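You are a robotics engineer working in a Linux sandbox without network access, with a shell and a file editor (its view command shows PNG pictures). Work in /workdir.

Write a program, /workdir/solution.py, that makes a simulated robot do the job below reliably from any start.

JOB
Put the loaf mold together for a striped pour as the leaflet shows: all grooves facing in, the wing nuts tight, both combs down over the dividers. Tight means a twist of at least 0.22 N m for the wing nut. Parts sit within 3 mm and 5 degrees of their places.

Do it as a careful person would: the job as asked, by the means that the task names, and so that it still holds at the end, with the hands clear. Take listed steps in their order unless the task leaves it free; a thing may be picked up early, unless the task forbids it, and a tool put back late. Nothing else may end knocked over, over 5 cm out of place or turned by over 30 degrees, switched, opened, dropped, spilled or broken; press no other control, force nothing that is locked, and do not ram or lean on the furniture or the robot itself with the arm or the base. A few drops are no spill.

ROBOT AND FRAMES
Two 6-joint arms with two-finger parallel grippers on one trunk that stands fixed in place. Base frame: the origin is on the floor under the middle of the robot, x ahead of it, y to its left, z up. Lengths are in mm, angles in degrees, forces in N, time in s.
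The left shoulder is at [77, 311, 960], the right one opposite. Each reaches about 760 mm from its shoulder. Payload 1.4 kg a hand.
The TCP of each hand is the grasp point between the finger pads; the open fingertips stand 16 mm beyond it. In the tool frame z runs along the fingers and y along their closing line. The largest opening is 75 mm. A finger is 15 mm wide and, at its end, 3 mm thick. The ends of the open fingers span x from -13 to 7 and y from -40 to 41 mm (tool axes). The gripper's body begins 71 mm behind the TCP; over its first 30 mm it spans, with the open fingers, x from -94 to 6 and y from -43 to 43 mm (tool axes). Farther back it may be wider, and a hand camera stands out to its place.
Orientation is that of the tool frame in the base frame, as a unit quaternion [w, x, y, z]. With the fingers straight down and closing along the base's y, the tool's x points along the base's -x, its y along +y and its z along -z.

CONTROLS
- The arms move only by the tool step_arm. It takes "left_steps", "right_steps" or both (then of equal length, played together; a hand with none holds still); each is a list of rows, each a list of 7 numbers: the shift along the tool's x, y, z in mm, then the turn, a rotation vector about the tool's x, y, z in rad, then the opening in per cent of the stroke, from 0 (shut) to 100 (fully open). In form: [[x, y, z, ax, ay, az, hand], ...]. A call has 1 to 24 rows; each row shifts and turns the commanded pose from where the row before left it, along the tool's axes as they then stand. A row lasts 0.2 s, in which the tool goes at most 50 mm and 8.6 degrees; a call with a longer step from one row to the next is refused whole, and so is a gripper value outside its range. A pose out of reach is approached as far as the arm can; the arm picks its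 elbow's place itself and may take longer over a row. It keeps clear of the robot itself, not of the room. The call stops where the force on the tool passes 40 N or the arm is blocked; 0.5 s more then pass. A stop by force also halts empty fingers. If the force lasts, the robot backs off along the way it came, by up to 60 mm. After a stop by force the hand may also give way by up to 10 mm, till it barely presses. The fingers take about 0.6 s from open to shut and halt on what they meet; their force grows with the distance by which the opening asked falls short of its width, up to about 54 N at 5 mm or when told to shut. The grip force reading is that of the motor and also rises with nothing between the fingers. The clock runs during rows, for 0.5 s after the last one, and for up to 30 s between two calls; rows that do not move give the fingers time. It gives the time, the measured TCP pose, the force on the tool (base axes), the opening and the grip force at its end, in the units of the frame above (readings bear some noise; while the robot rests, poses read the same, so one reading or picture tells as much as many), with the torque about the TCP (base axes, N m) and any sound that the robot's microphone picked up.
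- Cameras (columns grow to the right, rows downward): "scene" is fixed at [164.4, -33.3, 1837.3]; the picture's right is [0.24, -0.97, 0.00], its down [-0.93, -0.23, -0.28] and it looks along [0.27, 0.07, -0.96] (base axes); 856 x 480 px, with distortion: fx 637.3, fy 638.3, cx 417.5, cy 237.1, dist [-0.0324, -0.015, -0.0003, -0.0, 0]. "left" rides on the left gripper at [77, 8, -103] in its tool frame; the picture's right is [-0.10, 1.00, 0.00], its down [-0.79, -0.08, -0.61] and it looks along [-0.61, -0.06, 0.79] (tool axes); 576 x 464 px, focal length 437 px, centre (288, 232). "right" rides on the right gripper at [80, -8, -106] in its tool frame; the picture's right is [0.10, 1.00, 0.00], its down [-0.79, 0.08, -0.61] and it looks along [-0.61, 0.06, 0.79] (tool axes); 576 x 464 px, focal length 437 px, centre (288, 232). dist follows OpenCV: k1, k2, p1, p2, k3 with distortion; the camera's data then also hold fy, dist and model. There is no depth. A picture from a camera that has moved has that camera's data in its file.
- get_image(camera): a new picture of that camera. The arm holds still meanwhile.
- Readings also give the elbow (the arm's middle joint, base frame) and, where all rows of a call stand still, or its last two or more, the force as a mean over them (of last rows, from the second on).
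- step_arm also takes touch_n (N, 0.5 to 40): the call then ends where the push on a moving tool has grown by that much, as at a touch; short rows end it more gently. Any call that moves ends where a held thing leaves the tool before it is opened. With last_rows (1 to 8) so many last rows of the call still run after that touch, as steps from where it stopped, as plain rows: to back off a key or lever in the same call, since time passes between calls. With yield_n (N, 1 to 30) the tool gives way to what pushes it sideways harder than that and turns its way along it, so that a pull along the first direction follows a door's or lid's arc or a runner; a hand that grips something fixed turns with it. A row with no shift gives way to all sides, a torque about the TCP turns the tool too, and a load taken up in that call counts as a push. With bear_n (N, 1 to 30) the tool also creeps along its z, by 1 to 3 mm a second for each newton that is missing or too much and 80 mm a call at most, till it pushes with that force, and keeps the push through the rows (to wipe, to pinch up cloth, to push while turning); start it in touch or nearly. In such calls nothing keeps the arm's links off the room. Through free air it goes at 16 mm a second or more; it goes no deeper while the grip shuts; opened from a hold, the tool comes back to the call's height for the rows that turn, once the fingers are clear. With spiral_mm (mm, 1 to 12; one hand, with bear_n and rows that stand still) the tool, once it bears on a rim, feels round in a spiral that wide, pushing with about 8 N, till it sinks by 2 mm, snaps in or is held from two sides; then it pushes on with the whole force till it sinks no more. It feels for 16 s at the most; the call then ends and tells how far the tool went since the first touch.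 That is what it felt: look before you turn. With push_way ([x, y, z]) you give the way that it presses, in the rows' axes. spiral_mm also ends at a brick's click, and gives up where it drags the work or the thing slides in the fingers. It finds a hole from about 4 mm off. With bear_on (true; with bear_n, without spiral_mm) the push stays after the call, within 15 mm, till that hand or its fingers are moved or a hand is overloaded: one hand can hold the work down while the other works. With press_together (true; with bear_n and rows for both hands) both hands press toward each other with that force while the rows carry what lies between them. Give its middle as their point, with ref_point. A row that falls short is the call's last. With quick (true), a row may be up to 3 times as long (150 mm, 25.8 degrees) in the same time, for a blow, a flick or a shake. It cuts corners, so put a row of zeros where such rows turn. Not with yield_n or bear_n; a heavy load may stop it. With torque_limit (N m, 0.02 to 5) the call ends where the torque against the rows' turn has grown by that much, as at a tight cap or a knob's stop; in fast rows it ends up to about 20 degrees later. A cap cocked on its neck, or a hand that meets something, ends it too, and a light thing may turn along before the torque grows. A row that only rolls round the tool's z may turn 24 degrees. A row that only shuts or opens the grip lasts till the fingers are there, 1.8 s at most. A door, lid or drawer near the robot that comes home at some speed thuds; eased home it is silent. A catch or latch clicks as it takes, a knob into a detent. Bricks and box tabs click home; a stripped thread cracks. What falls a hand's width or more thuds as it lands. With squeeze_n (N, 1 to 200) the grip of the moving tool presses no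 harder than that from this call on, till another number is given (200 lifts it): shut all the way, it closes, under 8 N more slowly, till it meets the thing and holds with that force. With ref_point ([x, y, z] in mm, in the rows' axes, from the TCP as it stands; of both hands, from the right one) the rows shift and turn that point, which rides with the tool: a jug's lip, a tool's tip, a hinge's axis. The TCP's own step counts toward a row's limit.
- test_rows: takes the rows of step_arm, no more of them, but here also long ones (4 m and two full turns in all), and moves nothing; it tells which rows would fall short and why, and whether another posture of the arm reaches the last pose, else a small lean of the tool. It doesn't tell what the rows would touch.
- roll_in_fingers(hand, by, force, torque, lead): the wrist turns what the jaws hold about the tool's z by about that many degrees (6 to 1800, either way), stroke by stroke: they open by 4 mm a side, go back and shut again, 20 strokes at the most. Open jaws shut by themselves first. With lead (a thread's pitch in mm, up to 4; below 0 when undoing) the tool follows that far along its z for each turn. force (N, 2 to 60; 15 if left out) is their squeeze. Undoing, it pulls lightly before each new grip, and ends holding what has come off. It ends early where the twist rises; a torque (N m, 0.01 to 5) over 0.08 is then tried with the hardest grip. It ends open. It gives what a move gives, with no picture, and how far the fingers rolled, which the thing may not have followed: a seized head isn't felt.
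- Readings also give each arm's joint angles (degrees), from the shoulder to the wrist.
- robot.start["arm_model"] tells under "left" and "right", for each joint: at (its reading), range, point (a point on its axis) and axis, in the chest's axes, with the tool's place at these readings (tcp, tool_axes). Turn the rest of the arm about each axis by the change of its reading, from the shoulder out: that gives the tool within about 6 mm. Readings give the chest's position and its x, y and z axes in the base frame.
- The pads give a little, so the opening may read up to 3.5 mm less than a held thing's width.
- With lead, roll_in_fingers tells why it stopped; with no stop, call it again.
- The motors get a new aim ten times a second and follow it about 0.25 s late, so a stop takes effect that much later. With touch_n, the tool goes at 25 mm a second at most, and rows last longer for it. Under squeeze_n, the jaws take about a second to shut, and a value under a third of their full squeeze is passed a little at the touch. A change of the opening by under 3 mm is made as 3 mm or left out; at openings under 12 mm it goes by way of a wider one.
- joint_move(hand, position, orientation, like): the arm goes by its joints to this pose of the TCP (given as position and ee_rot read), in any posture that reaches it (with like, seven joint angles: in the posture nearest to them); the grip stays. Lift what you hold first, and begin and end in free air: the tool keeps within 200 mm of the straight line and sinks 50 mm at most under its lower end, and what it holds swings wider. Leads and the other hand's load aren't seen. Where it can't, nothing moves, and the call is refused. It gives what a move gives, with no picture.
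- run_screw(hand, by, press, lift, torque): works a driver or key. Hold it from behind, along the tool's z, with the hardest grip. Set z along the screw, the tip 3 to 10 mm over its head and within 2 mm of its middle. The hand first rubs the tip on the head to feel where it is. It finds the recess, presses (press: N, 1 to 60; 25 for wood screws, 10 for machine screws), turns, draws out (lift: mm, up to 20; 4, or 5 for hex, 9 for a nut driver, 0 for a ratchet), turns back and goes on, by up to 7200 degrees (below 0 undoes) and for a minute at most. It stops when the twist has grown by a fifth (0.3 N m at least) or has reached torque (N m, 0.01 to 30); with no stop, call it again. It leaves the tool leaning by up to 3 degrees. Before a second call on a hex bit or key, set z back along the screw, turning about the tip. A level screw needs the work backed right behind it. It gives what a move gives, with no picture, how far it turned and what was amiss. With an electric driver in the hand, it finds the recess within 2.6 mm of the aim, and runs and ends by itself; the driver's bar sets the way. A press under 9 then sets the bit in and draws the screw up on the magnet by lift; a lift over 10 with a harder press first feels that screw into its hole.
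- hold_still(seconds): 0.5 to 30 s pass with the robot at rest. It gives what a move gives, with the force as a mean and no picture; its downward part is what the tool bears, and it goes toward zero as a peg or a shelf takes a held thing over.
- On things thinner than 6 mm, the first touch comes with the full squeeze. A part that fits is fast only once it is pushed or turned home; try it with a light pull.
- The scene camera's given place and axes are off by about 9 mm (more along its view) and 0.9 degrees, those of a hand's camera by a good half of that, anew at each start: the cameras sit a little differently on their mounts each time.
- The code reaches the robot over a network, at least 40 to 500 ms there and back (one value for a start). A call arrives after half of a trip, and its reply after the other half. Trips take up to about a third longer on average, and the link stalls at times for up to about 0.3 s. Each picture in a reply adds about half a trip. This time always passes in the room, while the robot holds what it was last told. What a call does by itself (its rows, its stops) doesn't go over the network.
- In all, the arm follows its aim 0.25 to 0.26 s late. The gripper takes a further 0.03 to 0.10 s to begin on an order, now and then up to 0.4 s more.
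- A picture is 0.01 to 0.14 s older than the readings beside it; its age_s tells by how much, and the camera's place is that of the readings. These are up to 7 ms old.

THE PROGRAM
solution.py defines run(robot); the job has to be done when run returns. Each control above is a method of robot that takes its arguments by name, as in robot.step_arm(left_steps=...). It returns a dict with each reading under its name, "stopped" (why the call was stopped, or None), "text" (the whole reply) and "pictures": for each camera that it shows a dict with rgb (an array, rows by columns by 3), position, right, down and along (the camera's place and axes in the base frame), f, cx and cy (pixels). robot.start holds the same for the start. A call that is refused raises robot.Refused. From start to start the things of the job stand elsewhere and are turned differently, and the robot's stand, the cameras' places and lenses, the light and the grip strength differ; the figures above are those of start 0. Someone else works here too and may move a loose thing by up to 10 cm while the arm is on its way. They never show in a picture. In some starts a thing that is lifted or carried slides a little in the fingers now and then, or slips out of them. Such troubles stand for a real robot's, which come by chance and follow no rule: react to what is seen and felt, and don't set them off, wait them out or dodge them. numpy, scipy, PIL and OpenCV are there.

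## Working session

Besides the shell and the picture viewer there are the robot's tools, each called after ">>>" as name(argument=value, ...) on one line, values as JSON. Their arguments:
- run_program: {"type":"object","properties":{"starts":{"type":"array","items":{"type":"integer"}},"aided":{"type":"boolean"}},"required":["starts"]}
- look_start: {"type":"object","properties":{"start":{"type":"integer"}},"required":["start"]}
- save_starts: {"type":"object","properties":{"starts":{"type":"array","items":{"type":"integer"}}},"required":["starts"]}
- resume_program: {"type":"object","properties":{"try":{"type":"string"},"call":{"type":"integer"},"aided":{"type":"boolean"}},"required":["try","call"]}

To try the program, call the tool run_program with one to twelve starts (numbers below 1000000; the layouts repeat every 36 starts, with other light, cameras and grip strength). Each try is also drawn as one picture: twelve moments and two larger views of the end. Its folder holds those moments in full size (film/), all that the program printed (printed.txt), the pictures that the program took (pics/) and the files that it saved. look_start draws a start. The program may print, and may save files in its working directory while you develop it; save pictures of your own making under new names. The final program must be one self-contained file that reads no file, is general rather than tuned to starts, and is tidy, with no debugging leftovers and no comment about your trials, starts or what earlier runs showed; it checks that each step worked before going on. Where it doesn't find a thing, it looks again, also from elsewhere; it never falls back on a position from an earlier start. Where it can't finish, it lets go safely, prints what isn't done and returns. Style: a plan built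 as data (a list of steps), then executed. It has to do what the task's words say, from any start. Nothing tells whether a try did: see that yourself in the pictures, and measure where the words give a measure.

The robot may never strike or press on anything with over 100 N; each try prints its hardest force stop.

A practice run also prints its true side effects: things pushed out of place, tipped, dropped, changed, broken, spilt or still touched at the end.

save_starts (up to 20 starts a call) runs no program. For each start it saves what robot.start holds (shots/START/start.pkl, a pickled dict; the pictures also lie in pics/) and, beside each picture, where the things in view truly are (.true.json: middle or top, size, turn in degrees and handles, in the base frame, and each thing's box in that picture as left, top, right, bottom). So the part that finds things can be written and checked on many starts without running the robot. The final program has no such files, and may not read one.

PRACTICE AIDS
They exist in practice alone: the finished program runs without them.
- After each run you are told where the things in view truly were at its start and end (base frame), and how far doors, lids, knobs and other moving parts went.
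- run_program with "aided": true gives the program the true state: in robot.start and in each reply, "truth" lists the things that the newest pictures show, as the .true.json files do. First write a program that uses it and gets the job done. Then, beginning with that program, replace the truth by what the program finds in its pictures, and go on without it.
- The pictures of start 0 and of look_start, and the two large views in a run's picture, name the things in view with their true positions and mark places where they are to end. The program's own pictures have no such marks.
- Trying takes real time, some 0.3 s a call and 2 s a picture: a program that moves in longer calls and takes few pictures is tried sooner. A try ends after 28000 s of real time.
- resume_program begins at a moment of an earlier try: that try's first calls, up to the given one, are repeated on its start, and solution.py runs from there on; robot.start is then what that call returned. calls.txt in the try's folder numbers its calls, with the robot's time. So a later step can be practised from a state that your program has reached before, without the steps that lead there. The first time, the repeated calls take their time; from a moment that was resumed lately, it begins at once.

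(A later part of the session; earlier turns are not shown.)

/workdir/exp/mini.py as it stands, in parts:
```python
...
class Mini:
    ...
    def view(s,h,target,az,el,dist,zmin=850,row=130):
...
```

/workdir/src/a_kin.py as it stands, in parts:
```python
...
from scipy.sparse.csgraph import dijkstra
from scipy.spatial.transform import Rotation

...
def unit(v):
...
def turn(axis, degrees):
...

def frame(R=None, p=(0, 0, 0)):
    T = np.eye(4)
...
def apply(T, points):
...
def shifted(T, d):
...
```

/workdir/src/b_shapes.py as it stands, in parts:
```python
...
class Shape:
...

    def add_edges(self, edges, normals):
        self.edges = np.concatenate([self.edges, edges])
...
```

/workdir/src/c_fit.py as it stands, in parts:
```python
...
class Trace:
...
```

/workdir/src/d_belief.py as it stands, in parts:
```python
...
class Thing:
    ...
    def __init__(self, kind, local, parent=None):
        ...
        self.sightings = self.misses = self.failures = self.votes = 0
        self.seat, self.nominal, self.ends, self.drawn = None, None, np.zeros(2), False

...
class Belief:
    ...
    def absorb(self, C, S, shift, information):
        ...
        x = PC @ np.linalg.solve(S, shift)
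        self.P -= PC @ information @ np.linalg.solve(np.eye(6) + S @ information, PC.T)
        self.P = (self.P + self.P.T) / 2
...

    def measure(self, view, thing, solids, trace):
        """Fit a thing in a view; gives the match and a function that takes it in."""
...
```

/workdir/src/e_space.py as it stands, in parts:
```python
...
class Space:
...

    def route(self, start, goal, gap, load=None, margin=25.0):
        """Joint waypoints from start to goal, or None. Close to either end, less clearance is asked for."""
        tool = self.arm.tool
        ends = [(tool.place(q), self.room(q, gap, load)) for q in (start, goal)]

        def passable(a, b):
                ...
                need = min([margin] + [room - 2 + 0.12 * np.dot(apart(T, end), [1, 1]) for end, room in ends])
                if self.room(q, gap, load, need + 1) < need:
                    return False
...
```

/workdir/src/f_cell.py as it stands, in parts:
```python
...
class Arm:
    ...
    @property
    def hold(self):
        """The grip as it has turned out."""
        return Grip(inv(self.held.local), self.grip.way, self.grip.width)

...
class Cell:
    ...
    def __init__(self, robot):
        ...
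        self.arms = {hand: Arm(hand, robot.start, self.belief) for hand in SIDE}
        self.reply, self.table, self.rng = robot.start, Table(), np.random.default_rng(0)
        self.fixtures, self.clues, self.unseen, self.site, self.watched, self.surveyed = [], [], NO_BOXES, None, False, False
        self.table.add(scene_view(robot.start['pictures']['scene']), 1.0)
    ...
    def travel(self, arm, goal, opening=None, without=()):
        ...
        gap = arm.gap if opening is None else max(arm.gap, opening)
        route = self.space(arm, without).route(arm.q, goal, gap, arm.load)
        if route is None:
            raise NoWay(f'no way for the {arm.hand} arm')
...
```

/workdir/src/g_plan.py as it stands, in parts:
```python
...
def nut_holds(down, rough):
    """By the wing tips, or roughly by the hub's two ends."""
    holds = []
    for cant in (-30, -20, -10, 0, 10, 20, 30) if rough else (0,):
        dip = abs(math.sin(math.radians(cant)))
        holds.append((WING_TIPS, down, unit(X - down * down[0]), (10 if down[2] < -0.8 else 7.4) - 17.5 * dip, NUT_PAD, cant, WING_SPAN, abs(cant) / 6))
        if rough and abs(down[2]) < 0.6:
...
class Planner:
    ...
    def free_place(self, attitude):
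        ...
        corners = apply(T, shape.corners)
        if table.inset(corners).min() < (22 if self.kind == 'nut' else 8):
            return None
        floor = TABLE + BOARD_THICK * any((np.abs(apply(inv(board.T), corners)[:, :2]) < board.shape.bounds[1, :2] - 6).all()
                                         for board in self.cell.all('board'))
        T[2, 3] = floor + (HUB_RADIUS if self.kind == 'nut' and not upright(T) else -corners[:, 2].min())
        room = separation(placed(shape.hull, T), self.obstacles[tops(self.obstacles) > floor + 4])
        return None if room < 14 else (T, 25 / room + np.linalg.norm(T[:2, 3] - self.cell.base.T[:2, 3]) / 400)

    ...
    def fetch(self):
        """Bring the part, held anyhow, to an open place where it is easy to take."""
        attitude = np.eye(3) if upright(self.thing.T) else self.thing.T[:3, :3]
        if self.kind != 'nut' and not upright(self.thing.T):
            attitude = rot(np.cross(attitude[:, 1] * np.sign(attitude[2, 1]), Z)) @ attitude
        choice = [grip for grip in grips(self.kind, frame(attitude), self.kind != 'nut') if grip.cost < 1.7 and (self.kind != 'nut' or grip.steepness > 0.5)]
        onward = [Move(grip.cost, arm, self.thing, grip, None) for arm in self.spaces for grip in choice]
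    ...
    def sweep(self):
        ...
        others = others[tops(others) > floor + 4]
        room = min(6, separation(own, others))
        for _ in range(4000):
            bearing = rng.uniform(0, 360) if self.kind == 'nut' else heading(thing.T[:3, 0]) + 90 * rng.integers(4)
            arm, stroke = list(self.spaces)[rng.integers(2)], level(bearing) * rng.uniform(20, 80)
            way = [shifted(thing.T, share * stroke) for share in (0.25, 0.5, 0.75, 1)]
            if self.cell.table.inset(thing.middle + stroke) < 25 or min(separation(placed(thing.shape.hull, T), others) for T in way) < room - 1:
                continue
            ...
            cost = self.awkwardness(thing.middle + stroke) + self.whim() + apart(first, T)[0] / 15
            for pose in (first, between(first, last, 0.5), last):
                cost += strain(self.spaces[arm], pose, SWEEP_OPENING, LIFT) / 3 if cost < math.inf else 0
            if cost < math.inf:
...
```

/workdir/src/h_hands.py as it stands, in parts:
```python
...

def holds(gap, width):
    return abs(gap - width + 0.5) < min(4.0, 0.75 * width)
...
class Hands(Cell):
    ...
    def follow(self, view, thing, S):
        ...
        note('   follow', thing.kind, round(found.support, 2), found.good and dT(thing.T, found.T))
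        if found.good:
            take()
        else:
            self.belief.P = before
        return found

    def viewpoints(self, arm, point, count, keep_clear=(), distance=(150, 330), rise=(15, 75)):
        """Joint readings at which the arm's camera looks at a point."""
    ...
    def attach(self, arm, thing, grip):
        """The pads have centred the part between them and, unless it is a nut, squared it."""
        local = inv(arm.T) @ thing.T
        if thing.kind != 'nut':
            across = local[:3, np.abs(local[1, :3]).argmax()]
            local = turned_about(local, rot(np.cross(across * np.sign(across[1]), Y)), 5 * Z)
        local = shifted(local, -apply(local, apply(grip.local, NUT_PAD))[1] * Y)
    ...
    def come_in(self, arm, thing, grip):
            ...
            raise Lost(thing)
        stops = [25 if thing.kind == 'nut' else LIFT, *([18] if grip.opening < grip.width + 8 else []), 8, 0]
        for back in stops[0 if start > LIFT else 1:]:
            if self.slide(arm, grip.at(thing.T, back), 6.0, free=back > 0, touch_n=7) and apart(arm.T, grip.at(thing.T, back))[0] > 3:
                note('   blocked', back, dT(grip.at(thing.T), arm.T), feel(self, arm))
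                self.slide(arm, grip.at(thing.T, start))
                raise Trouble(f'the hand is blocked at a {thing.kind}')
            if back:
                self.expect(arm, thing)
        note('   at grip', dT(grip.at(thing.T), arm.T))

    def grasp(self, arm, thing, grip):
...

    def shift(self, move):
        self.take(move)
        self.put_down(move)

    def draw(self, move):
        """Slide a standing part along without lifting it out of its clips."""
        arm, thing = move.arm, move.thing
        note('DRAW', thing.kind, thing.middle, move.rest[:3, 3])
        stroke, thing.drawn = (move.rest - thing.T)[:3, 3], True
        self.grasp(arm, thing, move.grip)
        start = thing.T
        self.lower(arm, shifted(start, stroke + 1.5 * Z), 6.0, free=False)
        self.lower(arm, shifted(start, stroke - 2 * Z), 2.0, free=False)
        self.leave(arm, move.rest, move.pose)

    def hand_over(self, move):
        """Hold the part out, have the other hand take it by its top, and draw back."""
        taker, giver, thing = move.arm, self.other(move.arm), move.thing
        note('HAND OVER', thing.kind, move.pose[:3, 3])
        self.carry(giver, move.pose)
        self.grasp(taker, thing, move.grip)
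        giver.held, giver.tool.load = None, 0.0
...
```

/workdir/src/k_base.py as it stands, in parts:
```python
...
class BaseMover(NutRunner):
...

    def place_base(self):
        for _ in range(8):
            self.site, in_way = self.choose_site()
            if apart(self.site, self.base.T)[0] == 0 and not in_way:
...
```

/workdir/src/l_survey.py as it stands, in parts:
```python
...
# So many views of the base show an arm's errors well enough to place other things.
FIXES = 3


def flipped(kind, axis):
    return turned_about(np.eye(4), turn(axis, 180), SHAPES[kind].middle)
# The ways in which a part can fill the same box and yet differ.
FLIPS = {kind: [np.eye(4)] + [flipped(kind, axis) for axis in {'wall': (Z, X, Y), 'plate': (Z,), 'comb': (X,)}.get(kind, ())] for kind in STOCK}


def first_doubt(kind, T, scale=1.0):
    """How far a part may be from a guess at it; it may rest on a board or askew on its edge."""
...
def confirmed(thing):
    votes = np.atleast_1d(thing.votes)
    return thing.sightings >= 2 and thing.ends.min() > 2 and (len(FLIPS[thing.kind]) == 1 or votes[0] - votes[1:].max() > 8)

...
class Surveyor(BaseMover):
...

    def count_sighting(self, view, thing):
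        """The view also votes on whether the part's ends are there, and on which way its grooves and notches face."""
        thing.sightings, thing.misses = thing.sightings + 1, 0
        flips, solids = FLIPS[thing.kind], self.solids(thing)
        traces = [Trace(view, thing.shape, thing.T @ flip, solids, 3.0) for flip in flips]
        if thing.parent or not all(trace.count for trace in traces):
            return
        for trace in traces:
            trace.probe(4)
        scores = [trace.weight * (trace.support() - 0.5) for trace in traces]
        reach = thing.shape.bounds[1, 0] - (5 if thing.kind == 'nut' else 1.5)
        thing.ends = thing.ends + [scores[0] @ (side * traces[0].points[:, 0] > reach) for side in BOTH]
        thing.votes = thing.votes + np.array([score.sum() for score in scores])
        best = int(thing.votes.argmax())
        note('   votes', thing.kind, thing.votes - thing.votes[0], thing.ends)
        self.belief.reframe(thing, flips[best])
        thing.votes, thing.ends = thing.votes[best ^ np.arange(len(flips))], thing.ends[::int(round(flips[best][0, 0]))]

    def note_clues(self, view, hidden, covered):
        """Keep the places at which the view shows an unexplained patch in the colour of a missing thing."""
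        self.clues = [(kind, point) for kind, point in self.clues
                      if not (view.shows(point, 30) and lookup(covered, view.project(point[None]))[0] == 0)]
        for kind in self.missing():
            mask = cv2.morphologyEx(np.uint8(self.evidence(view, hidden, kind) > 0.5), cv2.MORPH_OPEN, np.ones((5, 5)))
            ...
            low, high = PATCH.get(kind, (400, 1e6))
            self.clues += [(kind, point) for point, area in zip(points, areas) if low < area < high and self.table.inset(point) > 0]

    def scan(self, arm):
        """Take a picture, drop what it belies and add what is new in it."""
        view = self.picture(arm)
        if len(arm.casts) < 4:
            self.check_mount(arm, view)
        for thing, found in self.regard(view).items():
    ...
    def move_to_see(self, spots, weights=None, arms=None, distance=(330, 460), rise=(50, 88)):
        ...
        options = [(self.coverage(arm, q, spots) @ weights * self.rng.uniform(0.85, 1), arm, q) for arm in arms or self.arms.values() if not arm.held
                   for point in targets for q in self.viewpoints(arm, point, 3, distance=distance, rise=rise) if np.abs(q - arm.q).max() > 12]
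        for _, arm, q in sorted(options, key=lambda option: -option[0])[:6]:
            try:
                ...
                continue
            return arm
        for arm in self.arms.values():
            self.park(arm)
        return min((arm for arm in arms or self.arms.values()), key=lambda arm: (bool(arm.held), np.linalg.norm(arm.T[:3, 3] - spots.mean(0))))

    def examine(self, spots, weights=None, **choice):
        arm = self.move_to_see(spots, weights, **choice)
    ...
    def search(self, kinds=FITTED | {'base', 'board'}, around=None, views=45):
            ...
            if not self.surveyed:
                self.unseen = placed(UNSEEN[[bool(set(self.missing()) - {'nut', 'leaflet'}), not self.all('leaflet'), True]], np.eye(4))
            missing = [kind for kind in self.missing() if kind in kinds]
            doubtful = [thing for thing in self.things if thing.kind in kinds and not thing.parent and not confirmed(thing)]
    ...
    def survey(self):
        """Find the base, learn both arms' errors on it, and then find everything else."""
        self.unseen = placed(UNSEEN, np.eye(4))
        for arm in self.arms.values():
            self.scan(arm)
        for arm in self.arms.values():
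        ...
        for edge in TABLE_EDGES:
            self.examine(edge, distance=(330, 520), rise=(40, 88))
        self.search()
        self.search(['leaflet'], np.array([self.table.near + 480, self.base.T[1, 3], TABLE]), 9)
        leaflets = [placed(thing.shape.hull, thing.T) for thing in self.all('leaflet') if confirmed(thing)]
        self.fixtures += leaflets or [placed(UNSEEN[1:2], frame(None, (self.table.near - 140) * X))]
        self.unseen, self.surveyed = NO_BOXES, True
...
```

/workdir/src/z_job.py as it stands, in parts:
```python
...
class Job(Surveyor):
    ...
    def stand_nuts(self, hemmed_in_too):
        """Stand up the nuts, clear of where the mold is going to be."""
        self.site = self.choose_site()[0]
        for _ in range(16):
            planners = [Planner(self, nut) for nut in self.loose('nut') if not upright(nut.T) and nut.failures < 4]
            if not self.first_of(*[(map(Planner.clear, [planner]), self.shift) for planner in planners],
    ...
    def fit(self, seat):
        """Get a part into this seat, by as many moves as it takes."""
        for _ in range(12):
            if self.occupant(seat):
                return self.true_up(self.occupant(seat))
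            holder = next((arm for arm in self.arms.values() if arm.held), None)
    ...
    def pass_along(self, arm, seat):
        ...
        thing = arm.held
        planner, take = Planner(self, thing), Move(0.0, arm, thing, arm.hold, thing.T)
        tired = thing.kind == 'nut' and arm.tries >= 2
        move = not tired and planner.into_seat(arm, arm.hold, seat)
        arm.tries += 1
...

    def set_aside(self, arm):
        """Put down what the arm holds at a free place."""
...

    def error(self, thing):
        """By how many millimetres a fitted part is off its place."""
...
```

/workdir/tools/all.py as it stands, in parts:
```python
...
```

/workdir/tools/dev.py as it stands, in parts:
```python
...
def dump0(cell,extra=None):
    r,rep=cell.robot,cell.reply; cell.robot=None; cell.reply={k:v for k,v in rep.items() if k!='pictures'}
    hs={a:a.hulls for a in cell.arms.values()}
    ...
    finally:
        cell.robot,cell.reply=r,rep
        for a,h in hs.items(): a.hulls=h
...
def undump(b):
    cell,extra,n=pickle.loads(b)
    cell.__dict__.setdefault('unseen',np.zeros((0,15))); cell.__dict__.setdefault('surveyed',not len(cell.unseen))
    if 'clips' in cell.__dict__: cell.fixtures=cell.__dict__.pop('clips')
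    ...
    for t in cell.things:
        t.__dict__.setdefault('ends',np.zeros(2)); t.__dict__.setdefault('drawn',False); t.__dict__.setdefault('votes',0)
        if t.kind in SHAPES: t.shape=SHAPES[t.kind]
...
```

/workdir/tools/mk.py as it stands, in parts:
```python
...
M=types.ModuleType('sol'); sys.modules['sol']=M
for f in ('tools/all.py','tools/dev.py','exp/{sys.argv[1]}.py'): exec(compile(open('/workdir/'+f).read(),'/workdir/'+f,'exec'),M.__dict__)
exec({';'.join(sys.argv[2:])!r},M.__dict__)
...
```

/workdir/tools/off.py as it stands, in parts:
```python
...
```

```bash
cd /workdir && cat tools/sub.py
cat > /tmp/e1.py <<'E'
import sys; sys.path.insert(0,'tools')
from sub import sub
# helpers
sub('a_kin','''def frame(R=None''','''def onto(a, b):
    """The least rotation that takes the direction a to b."""
    return rot(unit(np.cross(a, b)) * math.acos(np.clip(unit(a) @ unit(b), -1, 1)))


def frame(R=None''')
sub('b_shapes','''    def add_edges(self''','''    def lowest(self, down):
        """The point of the outline on which the shape rests if this is the way down."""
        points = self.edges.reshape(-1, 3)
        return points[(points @ down).argmax()]

    def add_edges(self''')
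# floor prior
sub('d_belief','np.linalg.solve(np.eye(6) + S @ information, PC.T)','np.linalg.solve(np.eye(len(S)) + S @ information, PC.T)')
sub('d_belief','''    def measure(self, view''','''    def ground(self, thing, z):
        """Take in that a thing rests on a floor at this height, unless it plainly does not."""
        foot = thing.shape.lowest(-thing.T[2, :3])
        C = (thing.T[2, :3] @ adjoint(frame(None, -foot))[:3] @ self.jacobian(thing))[None]
        S, miss = C @ self.P @ C.T, z - apply(thing.T, foot)[2]
        if abs(miss) < 5:
            self.absorb(C, S, S[0] / (S[0] + 1) * miss, np.eye(1))

    def measure(self, view''')
sub('d_belief','''self.seat, self.nominal, self.ends, self.drawn = None, None, np.zeros(2), False''','''self.seat, self.nominal, self.ends, self.drawn, self.eyes = None, None, np.zeros(2), False, []''')
# tilted nuts
sub('g_plan','''    holds = []
    for cant in (-30''','''    holds, depth = [], min(10, (SHAPES['nut'].lowest(down) - WING_TIPS) @ down - 0.1)
    for cant in (-30''')
sub('g_plan','(10 if down[2] < -0.8 else 7.4) - 17.5 * dip','depth - 17.5 * dip')
sub('g_plan','''        if table.inset(corners).min() < (22 if self.kind == 'nut' else 8):
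            return None''','''        inset = table.inset(corners).min()
        if inset < (30 if self.kind == 'nut' else 8):
            return None''')
sub('g_plan','''floor + (HUB_RADIUS if self.kind == 'nut' and not upright(T) else -corners[:, 2].min())''','''floor - apply(T, shape.lowest(-T[2, :3]))[2]''')
sub('g_plan','''        return None if room < 14 else (T, 25 / room + np.linalg.norm(T[:2, 3] - self.cell.base.T[:2, 3]) / 400)''',
'''        return None if room < 14 else (T, 25 / room + max(0, 90 - inset) / 30 + np.linalg.norm(T[:2, 3] - self.cell.base.T[:2, 3]) / 400)''')
sub('g_plan','''        attitude = np.eye(3) if upright(self.thing.T) else self.thing.T[:3, :3]
        if self.kind != 'nut' and not upright(self.thing.T):
            attitude = rot(np.cross(attitude[:, 1] * np.sign(attitude[2, 1]), Z)) @ attitude
''','''        attitude = np.eye(3) if upright(self.thing.T) else turn(X, math.copysign(90, self.thing.T[2, 1]))
''')
sub('h_hands','''        """The pads have centred the part between them and, unless it is a nut, squared it."""
        local = inv(arm.T) @ thing.T
        if thing.kind != 'nut':
            across = local[:3, np.abs(local[1, :3]).argmax()]
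            local = turned_about(local, rot(np.cross(across * np.sign(across[1]), Y)), 5 * Z)''','''        """The pads have centred the part between them and, unless they hold wing tips, squared it."""
        local = inv(arm.T) @ thing.T
        if grip.width != WING_SPAN:
            across = local[:3, np.abs(grip.local[:3, 1]).argmax()]
            local = turned_about(local, onto(across * np.sign(across[1]), Y), NUT_PAD)''')
# come_in
sub('h_hands','''        if found.good:
            take()
        else:
            self.belief.P = before''','''        if found.good:
            take()
            thing.misses = 0
        else:
            self.belief.P = before''')
sub('h_hands','''        view = self.picture(arm)
        matches = self.regard(view)
        for thing in things:''','''        view = self.view = self.picture(arm)
        matches = self.regard(view)
        for thing in things:''')
sub('h_hands','''        stops = [25 if thing.kind == 'nut' else LIFT, *([18] if grip.opening < grip.width + 8 else []), 8, 0]
        for back in stops[0 if start > LIFT else 1:]:
            if self.slide(arm, grip.at(thing.T, back), 6.0, free=back > 0, touch_n=7) and apart(arm.T, grip.at(thing.T, back))[0] > 3:
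                note('   blocked', back, dT(grip.at(thing.T), arm.T), feel(self, arm))
                self.slide(arm, grip.at(thing.T, start))
                raise Trouble(f'the hand is blocked at a {thing.kind}')
            if back:
                self.expect(arm, thing)
        note('   at grip', dT(grip.at(thing.T), arm.T))
''','''        if self.count_sighting(self.view, thing):
            raise Trouble(f'a {thing.kind} faces the other way')
        nut = thing.kind == 'nut'
        if nut:
            self.belief.ground(thing, self.floor(thing.middle[None, :2])[0])
        stops = [25 if nut else LIFT][:start > LIFT] + [18][:grip.opening < grip.width + 8] + [8, 8, 8, -2.5 if nut and not upright(thing.T) else 0]
        for back in stops:
            if apart(arm.T, grip.at(thing.T, back))[0] < (1.5 if nut else 3):
                continue
            if self.slide(arm, grip.at(thing.T, back), 6.0, free=back > 0, touch_n=7) and apart(arm.T, grip.at(thing.T, max(back, 0)))[0] > 3:
                note('   blocked', back, dT(grip.at(thing.T), arm.T), feel(self, arm))
                self.slide(arm, grip.at(thing.T, start))
                raise Trouble(f'the hand is blocked at a {thing.kind}')
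            if back > 0 and not self.expect(arm, thing) and thing.misses:
                self.slide(arm, grip.at(thing.T, start))
                raise Lost(thing)
        note('   at grip', dT(grip.at(thing.T), arm.T))
''')
# re-plan put-down
sub('h_hands','''    def shift(self, move):
        self.take(move)
        self.put_down(move)
''','''    def shift(self, move):
        """Take a part and set it down where that was planned, if the hold turns out to suit."""
        self.take(move)
        onward = Planner(self, move.thing).set_down(move.arm.taken, move.rest)
        return self.put_down(onward) if onward else self.set_aside(move.arm)

    def set_aside(self, arm):
        """Put down what the arm holds at a free place."""
        planner, take = Planner(self, arm.held), arm.taken
        stands = arm.held.kind != 'divider' and take.grip.steepness > 0.25
        attitudes = [np.eye(3), turn(X, 90), turn(X, -90)][0 if stands else 1:]
        move = next(filter(None, (planner.to_table([take], attitude, [take]) for attitude in attitudes)), None)
        if move is None:
            raise Trouble(f'no place to put a {arm.held.kind} down')
        self.put_down(move)

    def empty_hands(self, but=None):
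        for arm in self.arms.values():
            if arm.held and arm.held.kind != but:
                self.set_aside(arm)
''')
s=open('src/z_job.py').read()
a=s.index('    def set_aside(self, arm):'); b=s.index('    def error(self, thing):')
open('src/z_job.py','w').write(s[:a]+s[b:])
sub('f_cell','''    def hold(self):
        """The grip as it has turned out."""
        return Grip(inv(self.held.local), self.grip.way, self.grip.width)''','''    def taken(self):
        """The move that took the held part, with the grip as it has turned out."""
        return Move(0.0, self, self.held, Grip(inv(self.held.local), self.grip.way, self.grip.width), self.held.T)''')
sub('z_job','''        planner, take = Planner(self, thing), Move(0.0, arm, thing, arm.hold, thing.T)
        tired = thing.kind == 'nut' and arm.tries >= 2
        move = not tired and planner.into_seat(arm, arm.hold, seat)''','''        planner, take = Planner(self, thing), arm.taken
        tired = thing.kind == 'nut' and arm.tries >= 2
        move = not tired and planner.into_seat(arm, take.grip, seat)''')
sub('z_job','''        self.site = self.choose_site()[0]
        for _ in range(16):''','''        self.site = self.choose_site()[0]
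        self.empty_hands()
        for _ in range(16):''')
sub('z_job','''        for _ in range(12):
            if self.occupant(seat):''','''        for _ in range(12):
            self.empty_hands(None if self.occupant(seat) else seat.kind)
            if self.occupant(seat):''')
sub('k_base','''    def place_base(self):
        for _ in range(8):''','''    def place_base(self):
        self.empty_hands()
        for _ in range(8):''')
sub('f_cell','''self.reply, self.table, self.rng = robot.start, Table(), np.random.default_rng(0)''','''self.reply, self.view, self.table, self.rng = robot.start, None, Table(), np.random.default_rng(0)''')
# carry over the table
sub('e_space','''    def route(self, start, goal, gap, load=None, margin=25.0):
        """Joint waypoints from start to goal, or None. Close to either end, less clearance is asked for."""
        tool = self.arm.tool
        ends = [(tool.place(q), self.room(q, gap, load)) for q in (start, goal)]
''','''    def route(self, start, goal, gap, load=None, table=None, margin=25.0):
        """Joint waypoints from start to goal, or None. Close to either end, less clearance is asked for.

        If a table is given, the hand stays over it."""
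        tool = self.arm.tool
        ends = [(tool.place(q), self.room(q, gap, load)) for q in (start, goal)]
        inset = table and min([75] + [table.inset(end[:3, 3]) for end, _ in ends]) - 15
''')
sub('e_space','''                if self.room(q, gap, load, need + 1) < need:''','''                if (table and table.inset(T[:3, 3]) < inset) or self.room(q, gap, load, need + 1) < need:''')
sub('f_cell','''        route = self.space(arm, without).route(arm.q, goal, gap, arm.load)
''','''        space = self.space(arm, without)
        route = arm.held and space.route(arm.q, goal, gap, arm.load, self.table) or space.route(arm.q, goal, gap, arm.load)
''')
# sweeps
sub('g_plan','''        room = min(6, separation(own, others))
        for _ in range(4000):''','''        # A nut may spin as it is pushed, so it is its middle that keeps a wing's length from other things.
        body, clear = (thing.shape.middle + np.zeros((1, 2, 3)), 24) if self.kind == 'nut' else (thing.shape.hull, 6)
        room, inset = min(clear, separation(placed(body, thing.T), others)), min(70, self.cell.table.inset(thing.middle))
        for _ in range(4000):''')
sub('g_plan','''            way = [shifted(thing.T, share * stroke) for share in (0.25, 0.5, 0.75, 1)]
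            if self.cell.table.inset(thing.middle + stroke) < 25 or min(separation(placed(thing.shape.hull, T), others) for T in way) < room - 1:''',
'''            way = stations(thing.T, shifted(thing.T, stroke), 10.0)
            if self.cell.table.inset(thing.middle + stroke) < inset or any(separation(placed(body, T), others) < room - 1 for T in way):''')
sub('g_plan','''            for pose in (first, between(first, last, 0.5), last):
                cost += strain(self.spaces[arm], pose, SWEEP_OPENING, LIFT) / 3 if cost < math.inf else 0''','''            for share in (0, 1, 0.5, 0.25, 0.75):
                cost += strain(self.spaces[arm], between(first, last, share), SWEEP_OPENING, LIFT) / 5 if cost < math.inf else 0''')
# votes: move count_sighting to Hands
s=open('src/l_survey.py').read()
a=s.index('    def count_sighting(self'); b=s.index('    def note_clues(self')
s=s[:a]+s[b:]
a=s.index('def flipped(kind, axis):'); b=s.index('def first_doubt(')
fl=s[a:b]; s=s[:a]+s[b:]
open('src/l_survey.py','w').write(s)
sub('h_hands','''def holds(gap, width):''',fl.replace('for kind in STOCK','for kind in SHAPES')+'def holds(gap, width):')
sub('h_hands','''    def viewpoints(self''','''    def count_sighting(self, view, thing):
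        """A view from a new place also votes on whether a loose part's ends are there, and on which way its grooves
        and notches face. True if the part turns out to face another way than was believed."""
        thing.sightings, thing.misses = thing.sightings + 1, 0
        flips, solids, eye = FLIPS[thing.kind], self.solids(thing), view.T[:3, 3]
        traces = [Trace(view, thing.shape, thing.T @ flip, solids, 3.0) for flip in flips]
        if thing.parent or not all(trace.count for trace in traces) or any(np.linalg.norm(eye - other) < 20 for other in thing.eyes):
            return False
        thing.eyes.append(eye)
        for trace in traces:
            trace.probe(4)
        scores = [trace.weight * (trace.support() - 0.5) for trace in traces]
        reach = thing.shape.bounds[1, 0] - (5 if thing.kind == 'nut' else 1.5)
        thing.ends = thing.ends + [scores[0] @ (side * traces[0].points[:, 0] > reach) for side in BOTH]
        telling = [np.max([cdist(trace.uv, other.uv).min(1) for other in traces], 0) > 2.5 for trace in traces]
        thing.votes = thing.votes + np.array([score @ mask for score, mask in zip(scores, telling)])
        best = int(thing.votes.argmax())
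        note('   votes', thing.kind, thing.votes - thing.votes[0], thing.ends)
        self.belief.reframe(thing, flips[best])
        thing.votes, thing.ends = thing.votes[best ^ np.arange(len(flips))], thing.ends[::int(round(flips[best][0, 0]))]
        return best > 0

    def viewpoints(self''')
sub('a_kin','from scipy.spatial.transform','from scipy.spatial.distance import cdist\nfrom scipy.spatial.transform')
# survey
sub('l_survey','''                   for point in targets for q in self.viewpoints(arm, point, 3, distance=distance, rise=rise) if np.abs(q - arm.q).max() > 12]
''','''                   for point in targets for q in self.viewpoints(arm, point, 3, distance=distance, rise=rise) if np.abs(q - arm.q).max() > 12]
''')
sub('l_survey','''            return arm
        for arm in self.arms.values():
            self.park(arm)
        return min(''','''            return arm
        if distance[1] < 560:
            return self.move_to_see(spots, weights, arms, (distance[0], distance[1] + 120), (25, 88))
        for arm in self.arms.values():
            self.park(arm)
        return min(''')
sub('l_survey','''if low < area < high and self.table.inset(point) > 0]''','''if low < area < high and self.table.inset(point) > 0
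                           and (kind == 'leaflet' or min(np.linalg.norm((point - shoulder(hand))[:2]) for hand in SIDE) < WITHIN_REACH)]''')
sub('l_survey','''FIXES = 3
''','''FIXES = 3
WITHIN_REACH = 680.0
''')
sub('l_survey','''                self.unseen = placed(UNSEEN[[bool(set(self.missing()) - {'nut', 'leaflet'}), not self.all('leaflet'), True]], np.eye(4))
''','''                self.unseen = self.unknown[[bool(set(self.missing()) - {'nut', 'leaflet'}), not self.all('leaflet'), True]]
''')
sub('l_survey','''        self.unseen = placed(UNSEEN, np.eye(4))
        for arm in self.arms.values():
            self.scan(arm)''','''        self.unseen, self.unknown = placed(UNSEEN, np.eye(4)), placed(UNSEEN, np.eye(4))
        for arm in self.arms.values():
            self.scan(arm)''')
sub('l_survey','''rise=(40, 88))
        self.search()
''','''rise=(40, 88))
        self.unknown[1, 0] += self.table.near - 140
        self.search()
''')
sub('l_survey','''leaflets or [placed(UNSEEN[1:2], frame(None, (self.table.near - 140) * X))]''','''leaflets or [self.unknown[1:2]]''')
sub('f_cell','''        self.fixtures, self.clues, self.unseen, self.site, self.watched, self.surveyed = [], [], NO_BOXES, None, False, False''',
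'''        self.fixtures, self.clues, self.unseen, self.unknown = [], [], NO_BOXES, NO_BOXES
        self.site, self.watched, self.surveyed = None, False, False''')
sub('tools/dev.py' if 0 else 'f_cell','self.reply, self.view,','self.reply, self.view,')
s=open('tools/dev.py').read()
s=s.replace("t.__dict__.setdefault('drawn',False);","t.__dict__.setdefault('drawn',False); t.__dict__.setdefault('eyes',[]);").replace("r,rep=cell.robot,cell.reply; cell.robot=None;","r,rep=cell.robot,cell.reply; vw=getattr(cell,'view',None); cell.view=None; cell.robot=None;").replace("cell.robot,cell.reply=r,rep","cell.robot,cell.reply,cell.view=r,rep,vw").replace("cell.__dict__.setdefault('unseen',np.zeros((0,15)));","cell.__dict__.setdefault('unseen',np.zeros((0,15))); cell.__dict__.setdefault('unknown',placed(UNSEEN,np.eye(4)));")
open('tools/dev.py','w').write(s)
E
python /tmp/e1.py; grep -n "\.hold\b" src/*.py exp/t_full.py; cat exp/t_vote.py; cat exp/t_full.py
```

```text
def sub(f,a,b):
    f=f'/workdir/src/{f}.py' if '.' not in f else '/workdir/'+f if not f.startswith('/') else f
    s=open(f).read(); assert s.count(a)==1,(f,a[:80],s.count(a)); open(f,'w').write(s.replace(a,b))
exec(open('/workdir/tools/off.py').read())
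run=sys.argv[1]; ns=sorted(int(f[-8:-4]) for f in glob.glob(folder(run)+'/dbg/*.pkl')); ims=[]; where=np.array(eval(sys.argv[2]))
for n in ns:
    if n>int(sys.argv[3]): break
    c,arm,view=shot(run,n); t=next((t for t in c.all('plate') if np.linalg.norm(t.middle[:2]-where)<30),None)
    if not t: continue
    m=c.regard(view).get(t)
    if not(m and m.good): continue
    solids=c.solids(t); trs=[Trace(view,t.shape,t.T@f,solids,3.0) for f in FLIPS['plate']]
    for x in trs: x.probe(4)
    sc=[(x.weight*(x.support()-.5)).sum() for x in trs]; d=(sc[0]-sc[1])*np.sign(-t.T[1,1]); e=view.T[:3,3]-t.middle
    print(n,'vote for grooves toward +y %.1f'%d,e.round(),'sup %.2f'%m.support,end=' | ')
    if abs(d)>4:
        u,v=view.project(t.middle[None])[0].astype(int); h=80; im=cv2.copyMakeBorder(np.ascontiguousarray(view.picture['rgb'][...,2::-1]),h,h,h,h,0)[max(v,0):max(v,0)+2*h,max(u,0):max(u,0)+2*h]
        im=cv2.resize(im,(300,300),interpolation=cv2.INTER_CUBIC); cv2.putText(im,f'{n} {d:.0f}',(3,20),0,.7,(0,255,255),2); ims.append(im)
grid(ims[:15],5)
__name__='x'
exec(open('/workdir/exp/t_base.py').read())
lean=lambda m:round(math.degrees(math.acos(min(1,-(m.thing.T@m.grip.local)[2,2]))))
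show=lambda m:f'{m.arm.hand[0]}{lean(m)}({m.cost:.0f})'
def note(*a): pass
def fake(c,out):
    def take(m):
        out.append(m.thing.kind[0]+show(m)); m.thing.local,m.thing.parent=inv(m.grip.local),m.arm.tool; m.arm.held,m.arm.grip,m.arm.tries=m.thing,m.grip,0
    def put(m): out[-1]+='>'; m.thing.local,m.thing.parent,m.arm.held=m.rest,None,None
    def seat(m,s): out[-1]+='!'; m.thing.local=m.thing.nominal=m.pose; m.thing.parent,m.thing.seat,m.arm.held=c.base,s,None
    def over(m): out[-1]+=f'H({m.cost:.0f})'; c.other(m.arm).held=None; m.thing.local,m.thing.parent=inv(m.grip.local),m.arm.tool; m.arm.held,m.arm.grip,m.arm.tries=m.thing,m.grip,0
    def sweep(m): out.append(f'SWEEP{m.thing.middle[:2].round()}{(m.rest-m.thing.T)[:2,3].round()}'+show(m)); m.thing.local=m.rest
    c.take,c.put_down,c.insert,c.start_nut,c.hand_over,c.sweep=take,put,seat,seat,over,sweep
    def draw(m): out.append(f'DRAW{m.thing.kind[0]}{(m.rest-m.thing.T)[:2,3].round()}'); m.thing.local=m.rest; m.thing.drawn=True
    c.draw=draw
    c.tow=lambda site:setattr(c.base,'local',site)
if len(sys.argv)>1 and sys.argv[0].endswith('t_full.py'):
  for s in eval(sys.argv[1]):
    c=offline_cell(s); c.surveyed=True; out=[]; t0=time.time(); fake(c,out)
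    c.stand_nuts(False); out.append("|"); c.place_base(); out.append("|"); c.stand_nuts(True); out.append("|")
    for seat in SEATS:
        if not c.loose(seat.kind): out.append('?'); continue
        try: c.fit(seat)
        except Trouble as e:
            out.append(f'FAIL {e} {[t.middle.round() for t in c.loose(seat.kind)]}')
            for a in c.arms.values(): a.held=None
    print(s,c.base.T[:2,3].round(),f'{site_cost(c.base.T):.0f}',' '.join(out),f'{time.time()-t0:.0f}s',flush=True)
```

```bash
cd /workdir && cat > /tmp/e2.py <<'E'
import sys; sys.path.insert(0,'tools')
from sub import sub
sub('h_hands','''        stops = [25 if nut else LIFT][:start > LIFT] + [18][:grip.opening < grip.width + 8] + [8, 8, 8, -2.5 if nut and not upright(thing.T) else 0]
        for back in stops:
''','''        stops = [25 if nut else LIFT, 18 if grip.opening < grip.width + 8 else 8, 8, 8, -2.5 if nut and not upright(thing.T) else 0]
        for back in stops[0 if start > LIFT else 1:]:
''')
sub('exp/t_vote.py',"sc=[(x.weight*(x.support()-.5)).sum() for x in trs]; d=","tl=[np.max([cdist(a.uv,b.uv).min(1) for b in trs],0)>2.5 for a in trs]; s0=[(x.weight*(x.support()-.5)).sum() for x in trs]; print('old %.1f'%((s0[0]-s0[1])*np.sign(-t.T[1,1])),end=' '); sc=[(x.weight*(x.support()-.5))@k for x,k in zip(trs,tl)]; d=")
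sub('exp/t_vote.py',"print(n,'vote for grooves toward +y %.1f'%d,e.round(),'sup %.2f'%m.support,end=' | ')","print(n,'new %.1f'%d,e.round(),end=' | ')")
E
python /tmp/e2.py; grep -h "REPORT" runs/029_*/notes.txt | cut -c1-150; grep "found plate" runs/029_start108/notes.txt; (timeout 500 python exp/t_full.py '[5,8,20,24,33]' > /tmp/full.txt 2>&1 &)
```

```text
[417] REPORT [off 11] plate:0/0F +leaflet[759. 135.] table 262.5,-542.5
[60] REPORT [off 13] table 217.5,-687.5
[58] REPORT [off 1] comb:3/6 nut:1/30 NO-leaflet[643. 136.] +nut[ 215. -248.] table 182.5,-487.5
[540] REPORT [off 5] table 277.5,-637.5
[411] REPORT [off 12] +leaflet[805.   3.] table 307.5,-592.5
[53] REPORT [off 1] +leaflet[769. 196.] +board[480. 456.] table 277.5,-487.5
[82] REPORT [off 3] nut:1/30 table 227.5,-492.5
[90] REPORT [off 8] wall:1/5 table 232.5,-632.5
[41] REPORT [off 3] wall:2/8 +leaflet[670. -27.] table 182.5,-637.5
[59] REPORT [off 9] +leaflet[639. 166.] table 182.5,-527.5
[67] REPORT [off 14] divider:3/5 +leaflet[730.  87.] table 267.5,-582.5
[92] REPORT [off 4] wall:1/5 +leaflet[814.  29.] table 317.5,-542.5
[20]    found plate [539.32 349.93 780.77] 178 1.0 0.97 75 2
[20]    found plate [408.43 351.6  781.33] 178 1.0 0.99 60 1
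```

```bash
cd /workdir && timeout 300 python exp/t_vote.py 29_108 '(539,350)' 130; echo; timeout 200 python exp/t_vote.py 29_108 '(408,351)' 80; echo; cat /tmp/full.txt
```

```text
old 0.5 28 new 0.0 [-303.    6.  370.] | old 21.1 43 new 13.2 [-159.  -66.  342.] | old -16.9 46 new 2.7 [-354.    2.  367.] | old 30.7 48 new 20.5 [-216.   93.  352.] | old -17.2 54 new 2.7 [-355.    1.  367.] | old -17.2 62 new 2.3 [-355.    0.  367.] | old 1.4 72 new 1.4 [-154. -266.  318.] | old -17.3 75 new 2.6 [-355.    0.  366.] | old -18.0 85 new 2.5 [-354.   -1.  369.] | old -18.5 92 new 2.7 [-352.   -1.  366.] | old -17.3 95 new 2.7 [-354.    0.  367.] | old 20.0 97 new 12.6 [-201.  -38.  347.] | old -17.5 100 new 2.4 [-353.    1.  367.] | old -16.6 103 new 2.5 [-354.    1.  367.] | old 10.3 107 new 4.9 [-258.    6.  292.] | 
old 9.5 28 new 3.9 [-173.    3.  370.] | old 0.8 30 new -0.8 [-110.   22.  388.] | old 18.4 40 new 16.6 [ -85. -162.  380.] | old 20.4 43 new 11.2 [-29. -69. 342.] | old -11.7 46 new 3.2 [-224.   -2.  366.] | old 28.2 48 new 17.9 [-86.  89. 351.] | old -12.0 54 new 3.3 [-224.   -3.  367.] | old -11.9 62 new 3.2 [-224.   -4.  366.] | old -12.0 75 new 3.1 [-225.   -4.  365.] | 
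```

```bash
cd /workdir && sed -i 's/votes\[0\] - votes\[1:\].max() > 8/votes[0] - votes[1:].max() > 6/' src/l_survey.py; tools/m 29_116 255 330 | cut -c1-900 | head -40; python tools/v.py 29_116 271 310 4 0.5; cat /tmp/full.txt
```

```text
[256] follow nut 0.29 False
[256] follow nut 0.42 False
[256] TROUBLE lost sight of a nut
[256] RECOVER lost sight of a nut ['nut']
[260] cover ['nut']
[262] dropped comb [ 439.59 -392.26 767.28]
[262] dropped board [ 399.14 -306.99 744.02]
[262] found nut [ 291.92 -470.23 753.51] 147 -0.49 0.94 42 5
[262] examine board [ 357.74 -400.02 756. ]
[264] dropped comb [ 439.69 -346.95 767.33]
[264] found board [ 396.01 -302.42 744.02] 97 1.0 0.85 113 6
[264] examine comb [ 426.09 -360.74 771. ]
[266] dropped board [ 396.3 -302.5 744.01]
[266] dropped nut [ 317.18 -243.34 757.22]
[266] cover ['comb', 'board', 'nut']
[268] examine board [ 329.71 -382.39 756. ]
[271] dropped divider [ 424.08 -290.04 790.96]
[271] found board [ 397.01 -302.67 744. ] 97 1.0 0.88 119 5
[271] examine divider [ 360.78 -307.77 792. ]
[273] dropped board [ 396.95 -302.72 744. ]
[273] dropped divider [ 424.19 -249.98 790.86]
[273] dropped divider [ 424.15 -209.88 790.81]
[273] cover ['divider', 'comb', 'board', 'nut']
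[275] examine comb [ 473.81 -395.59 771. ]
[277] examine divider [ 385.05 -302.87 792. ]
[279] cover ['divider', 'comb', 'board', 'nut']
[281] examine nut [ 448.92 -365.29 761.6 ]
[284] examine board [ 416.33 -372.79 756. ]
[286] cover ['divider', 'comb', 'board', 'nut']
[288] examine comb [ 476.5 -398.47 771. ]
[290] examine divider [ 460.43 -286.86 792. ]
[292] found comb [ 469.21 -399.42 766.71] 7 1.0 0.96 115 3
[292] cover ['divider', 'comb', 'board', 'nut']
[294] examine divider [ 339.4 -274.1 792. ]
[296] found board [ 418.07 -319.71 744.11] 7 1.0 0.8 198 8
[296] found nut [ 328.65 -266.89 758.72] 99 1.0 0.9 32 5
[296] examine comb [ 415.81 -364.29 771. ]
[298] dropped board [ 418.17 -319.88 744.14]
[298] dropped nut [ 328.81 -267.21 757.38]
[298] cover ['divider', 'comb', 'board', 'nut']
[271, 273, 275, 277, 279, 281, 284, 286, 288, 290, 292, 294, 296, 298, 300, 302, 304, 306, 309]
```

View /workdir/pics/a.png

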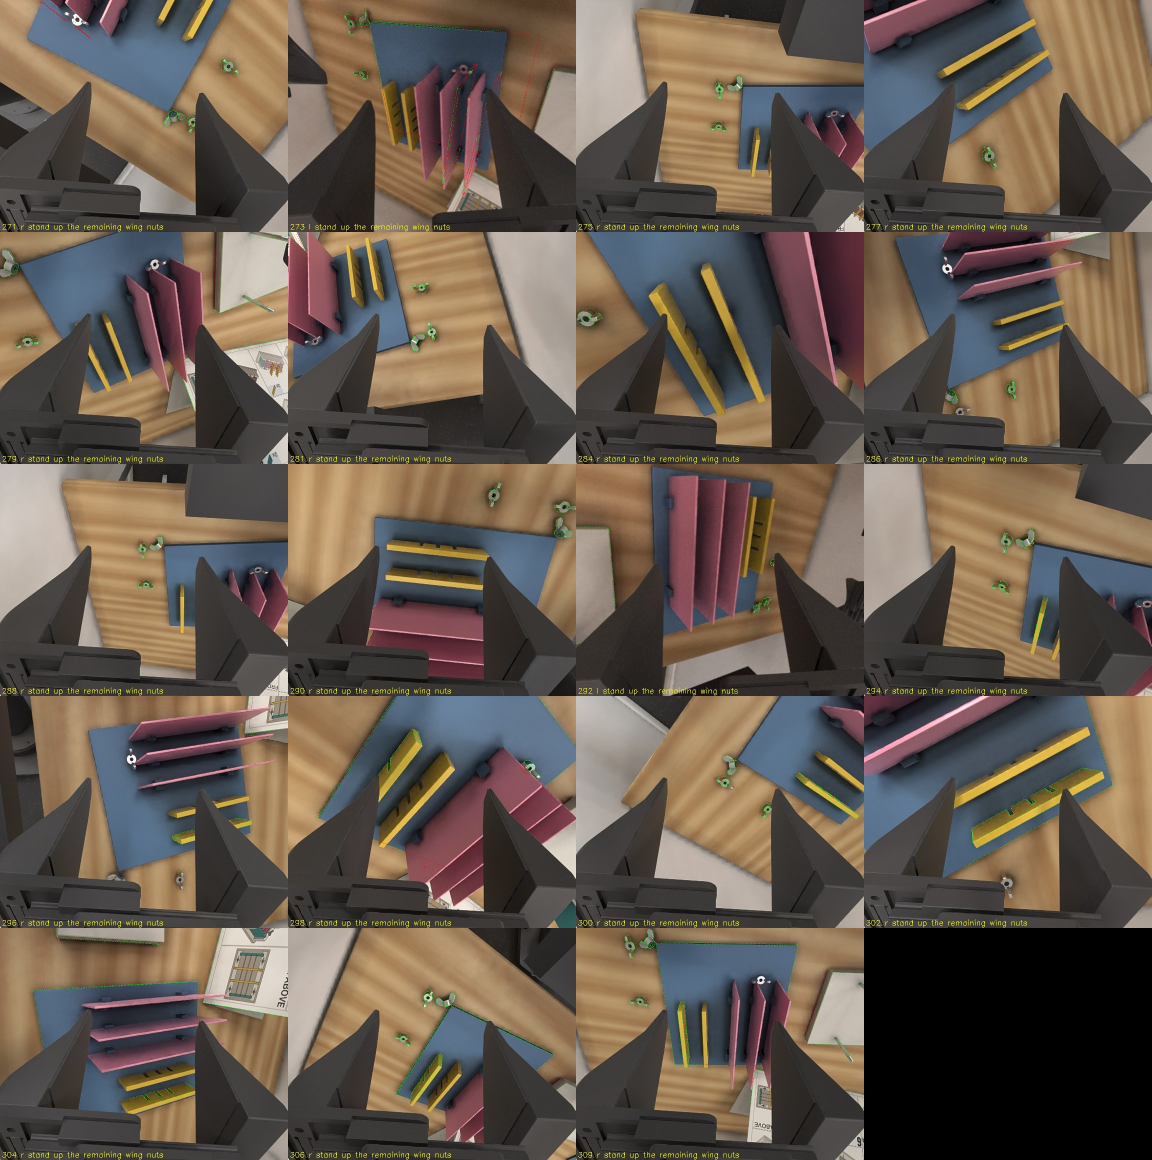

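```bash
cd /workdir && cat > exp/t_dbg.py <<'E'
exec(open('/workdir/tools/off.py').read())
run=sys.argv[1]
def note(*a): print(*a)
for n in eval(sys.argv[2]):
    c,arm,view=shot(run,n); c.regard(view); hidden=c.robot_mask(arm,view)
    for kind in sys.argv[3:]:
        shape,solids=SHAPES[kind],c.solids(); g=c.guesses(view,c.evidence(view,hidden,kind),kind); g=g[len(c.open_seats(kind))*(12 if kind=='nut' else 0):]
        thing=c.add(Thing(kind,np.eye(4)),np.eye(6)); rows=[]
        for pose in g:
            colour,shown=presence(view,shape,pose,solids)
            if shown<.1 or colour<.15: continue
            c.belief.put(thing,pose,None,first_doubt(kind,pose)); tr=Trace(view,shape,pose,solids)
            if tr.seen<=18: continue
            f=c.belief.measure(view,thing,solids,tr)[0]
            if f.seen>18: rows.append((f.support,f"{apply(pose,shape.middle).round()} up{pose[2,2]:.2f} -> {apply(f.T,shape.middle).round()} up{f.T[2,2]:.2f} sup{f.support:.2f} seen{f.seen:.0f} sur{f.surprise:.0f} pres{np.round(presence(view,shape,f.T,solids),2)} {c.plausible(view,thing,f,solids)}"))
        c.forget(thing); print(n,kind,len(g),'guesses'); [print('  ',r[1]) for r in sorted(rows)[::-1][:4]]
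E
python exp/t_dbg.py 29_116 '[292,304,309]' divider comb; cat /tmp/full.txt
```

```text
292 divider 29 guesses
   [ 510. -156.  960.] up0.39 -> [ 507. -162.  973.] up0.38 sup0.51 seen202 sur4 pres[0.56 0.68] False
   [ 511. -153.  966.] up0.25 -> [ 511. -160.  977.] up0.38 sup0.51 seen202 sur6 pres[0.52 0.65] False
   [ 510. -157.  959.] up0.39 -> [ 513. -165.  965.] up0.38 sup0.51 seen200 sur2 pres[0.59 0.66] False
   [ 494. -136.  968.] up0.56 -> [ 494. -123.  958.] up0.48 sup0.51 seen123 sur6 pres[0.56 0.6 ] False
292 comb 21 guesses
   [ 471. -386.  763.] up1.00 -> [ 469. -399.  767.] up1.00 sup0.96 seen115 sur3 pres[0.99 1.  ] True
   [ 481. -259.  899.] up-0.41 -> [ 477. -277.  876.] up0.02 sup0.47 seen169 sur49 pres[0.58 1.  ] False
   [ 481. -258.  900.] up-0.40 -> [ 475. -270.  883.] up0.04 sup0.44 seen169 sur42 pres[0.57 1.  ] False
   [ 482. -260.  898.] up0.46 -> [ 464. -267.  893.] up0.68 sup0.43 seen250 sur12 pres[0.48 1.  ] False
304 divider 29 guesses
   [ 340. -185.  966.] up0.30 -> [ 330. -173.  969.] up0.08 sup0.47 seen150 sur21 pres[0.2  0.49] False
   [ 342. -184.  962.] up0.22 -> [ 331. -181.  965.] up0.15 sup0.46 seen149 sur19 pres[0.2  0.57] False
   [ 323. -255.  980.] up0.70 -> [ 333. -253.  975.] up0.82 sup0.46 seen84 sur10 pres[0.37 0.74] False
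   [ 345. -183.  964.] up0.28 -> [ 330. -170.  970.] up0.05 sup0.44 seen155 sur25 pres[0.22 0.46] False
304 comb 24 guesses
   [ 466. -362.  752.] up0.00 -> [ 474. -380.  761.] up0.01 sup0.51 seen83 sur9 pres[0.5  0.99] False
   [ 474. -368.  752.] up-0.00 -> [ 472. -386.  750.] up0.01 sup0.49 seen76 sur6 pres[0.45 0.85] False
   [ 474. -368.  752.] up0.00 -> [ 468. -385.  754.] up0.02 sup0.49 seen85 sur6 pres[0.39 0.85] False
   [ 466. -362.  752.] up-0.00 -> [ 466. -377.  756.] up-0.01 sup0.47 seen91 sur6 pres[0.53 1.  ] False
309 divider 29 guesses
   [ 331. -300.  998.] up-0.15 -> [ 344. -304.  998.] up-0.30 sup0.51 seen78 sur8 pres[0.53 0.53] False
   [ 330. -301.  997.] up-0.10 -> [ 331. -306.  990.] up-0.27 sup0.45 seen91 sur9 pres[0.55 0.64] False
   [ 335. -299.  974.] up-0.02 -> [ 339. -299.  967.] up-0.23 sup0.42 seen95 sur11 pres[0.53 0.61] False
   [ 333. -299.  987.] up0.08 -> [ 326. -298.  990.] up-0.05 sup0.37 seen104 sur8 pres[0.62 0.5 ] False
309 comb 30 guesses
   [ 467. -355.  767.] up1.00 -> [ 465. -355.  766.] up1.00 sup0.94 seen83 sur3 pres[0.95 1.  ] True
   [ 466. -355.  767.] up1.00 -> [ 465. -355.  766.] up1.00 sup0.94 seen83 sur3 pres[0.95 1.  ] True
   [ 470. -355.  767.] up1.00 -> [ 465. -355.  766.] up1.00 sup0.94 seen76 sur2 pres[0.97 1.  ] True
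   [ 452. -357.  767.] up1.00 -> [ 463. -355.  768.] up1.00 sup0.93 seen86 sur5 pres[0.94 1.  ] True
```

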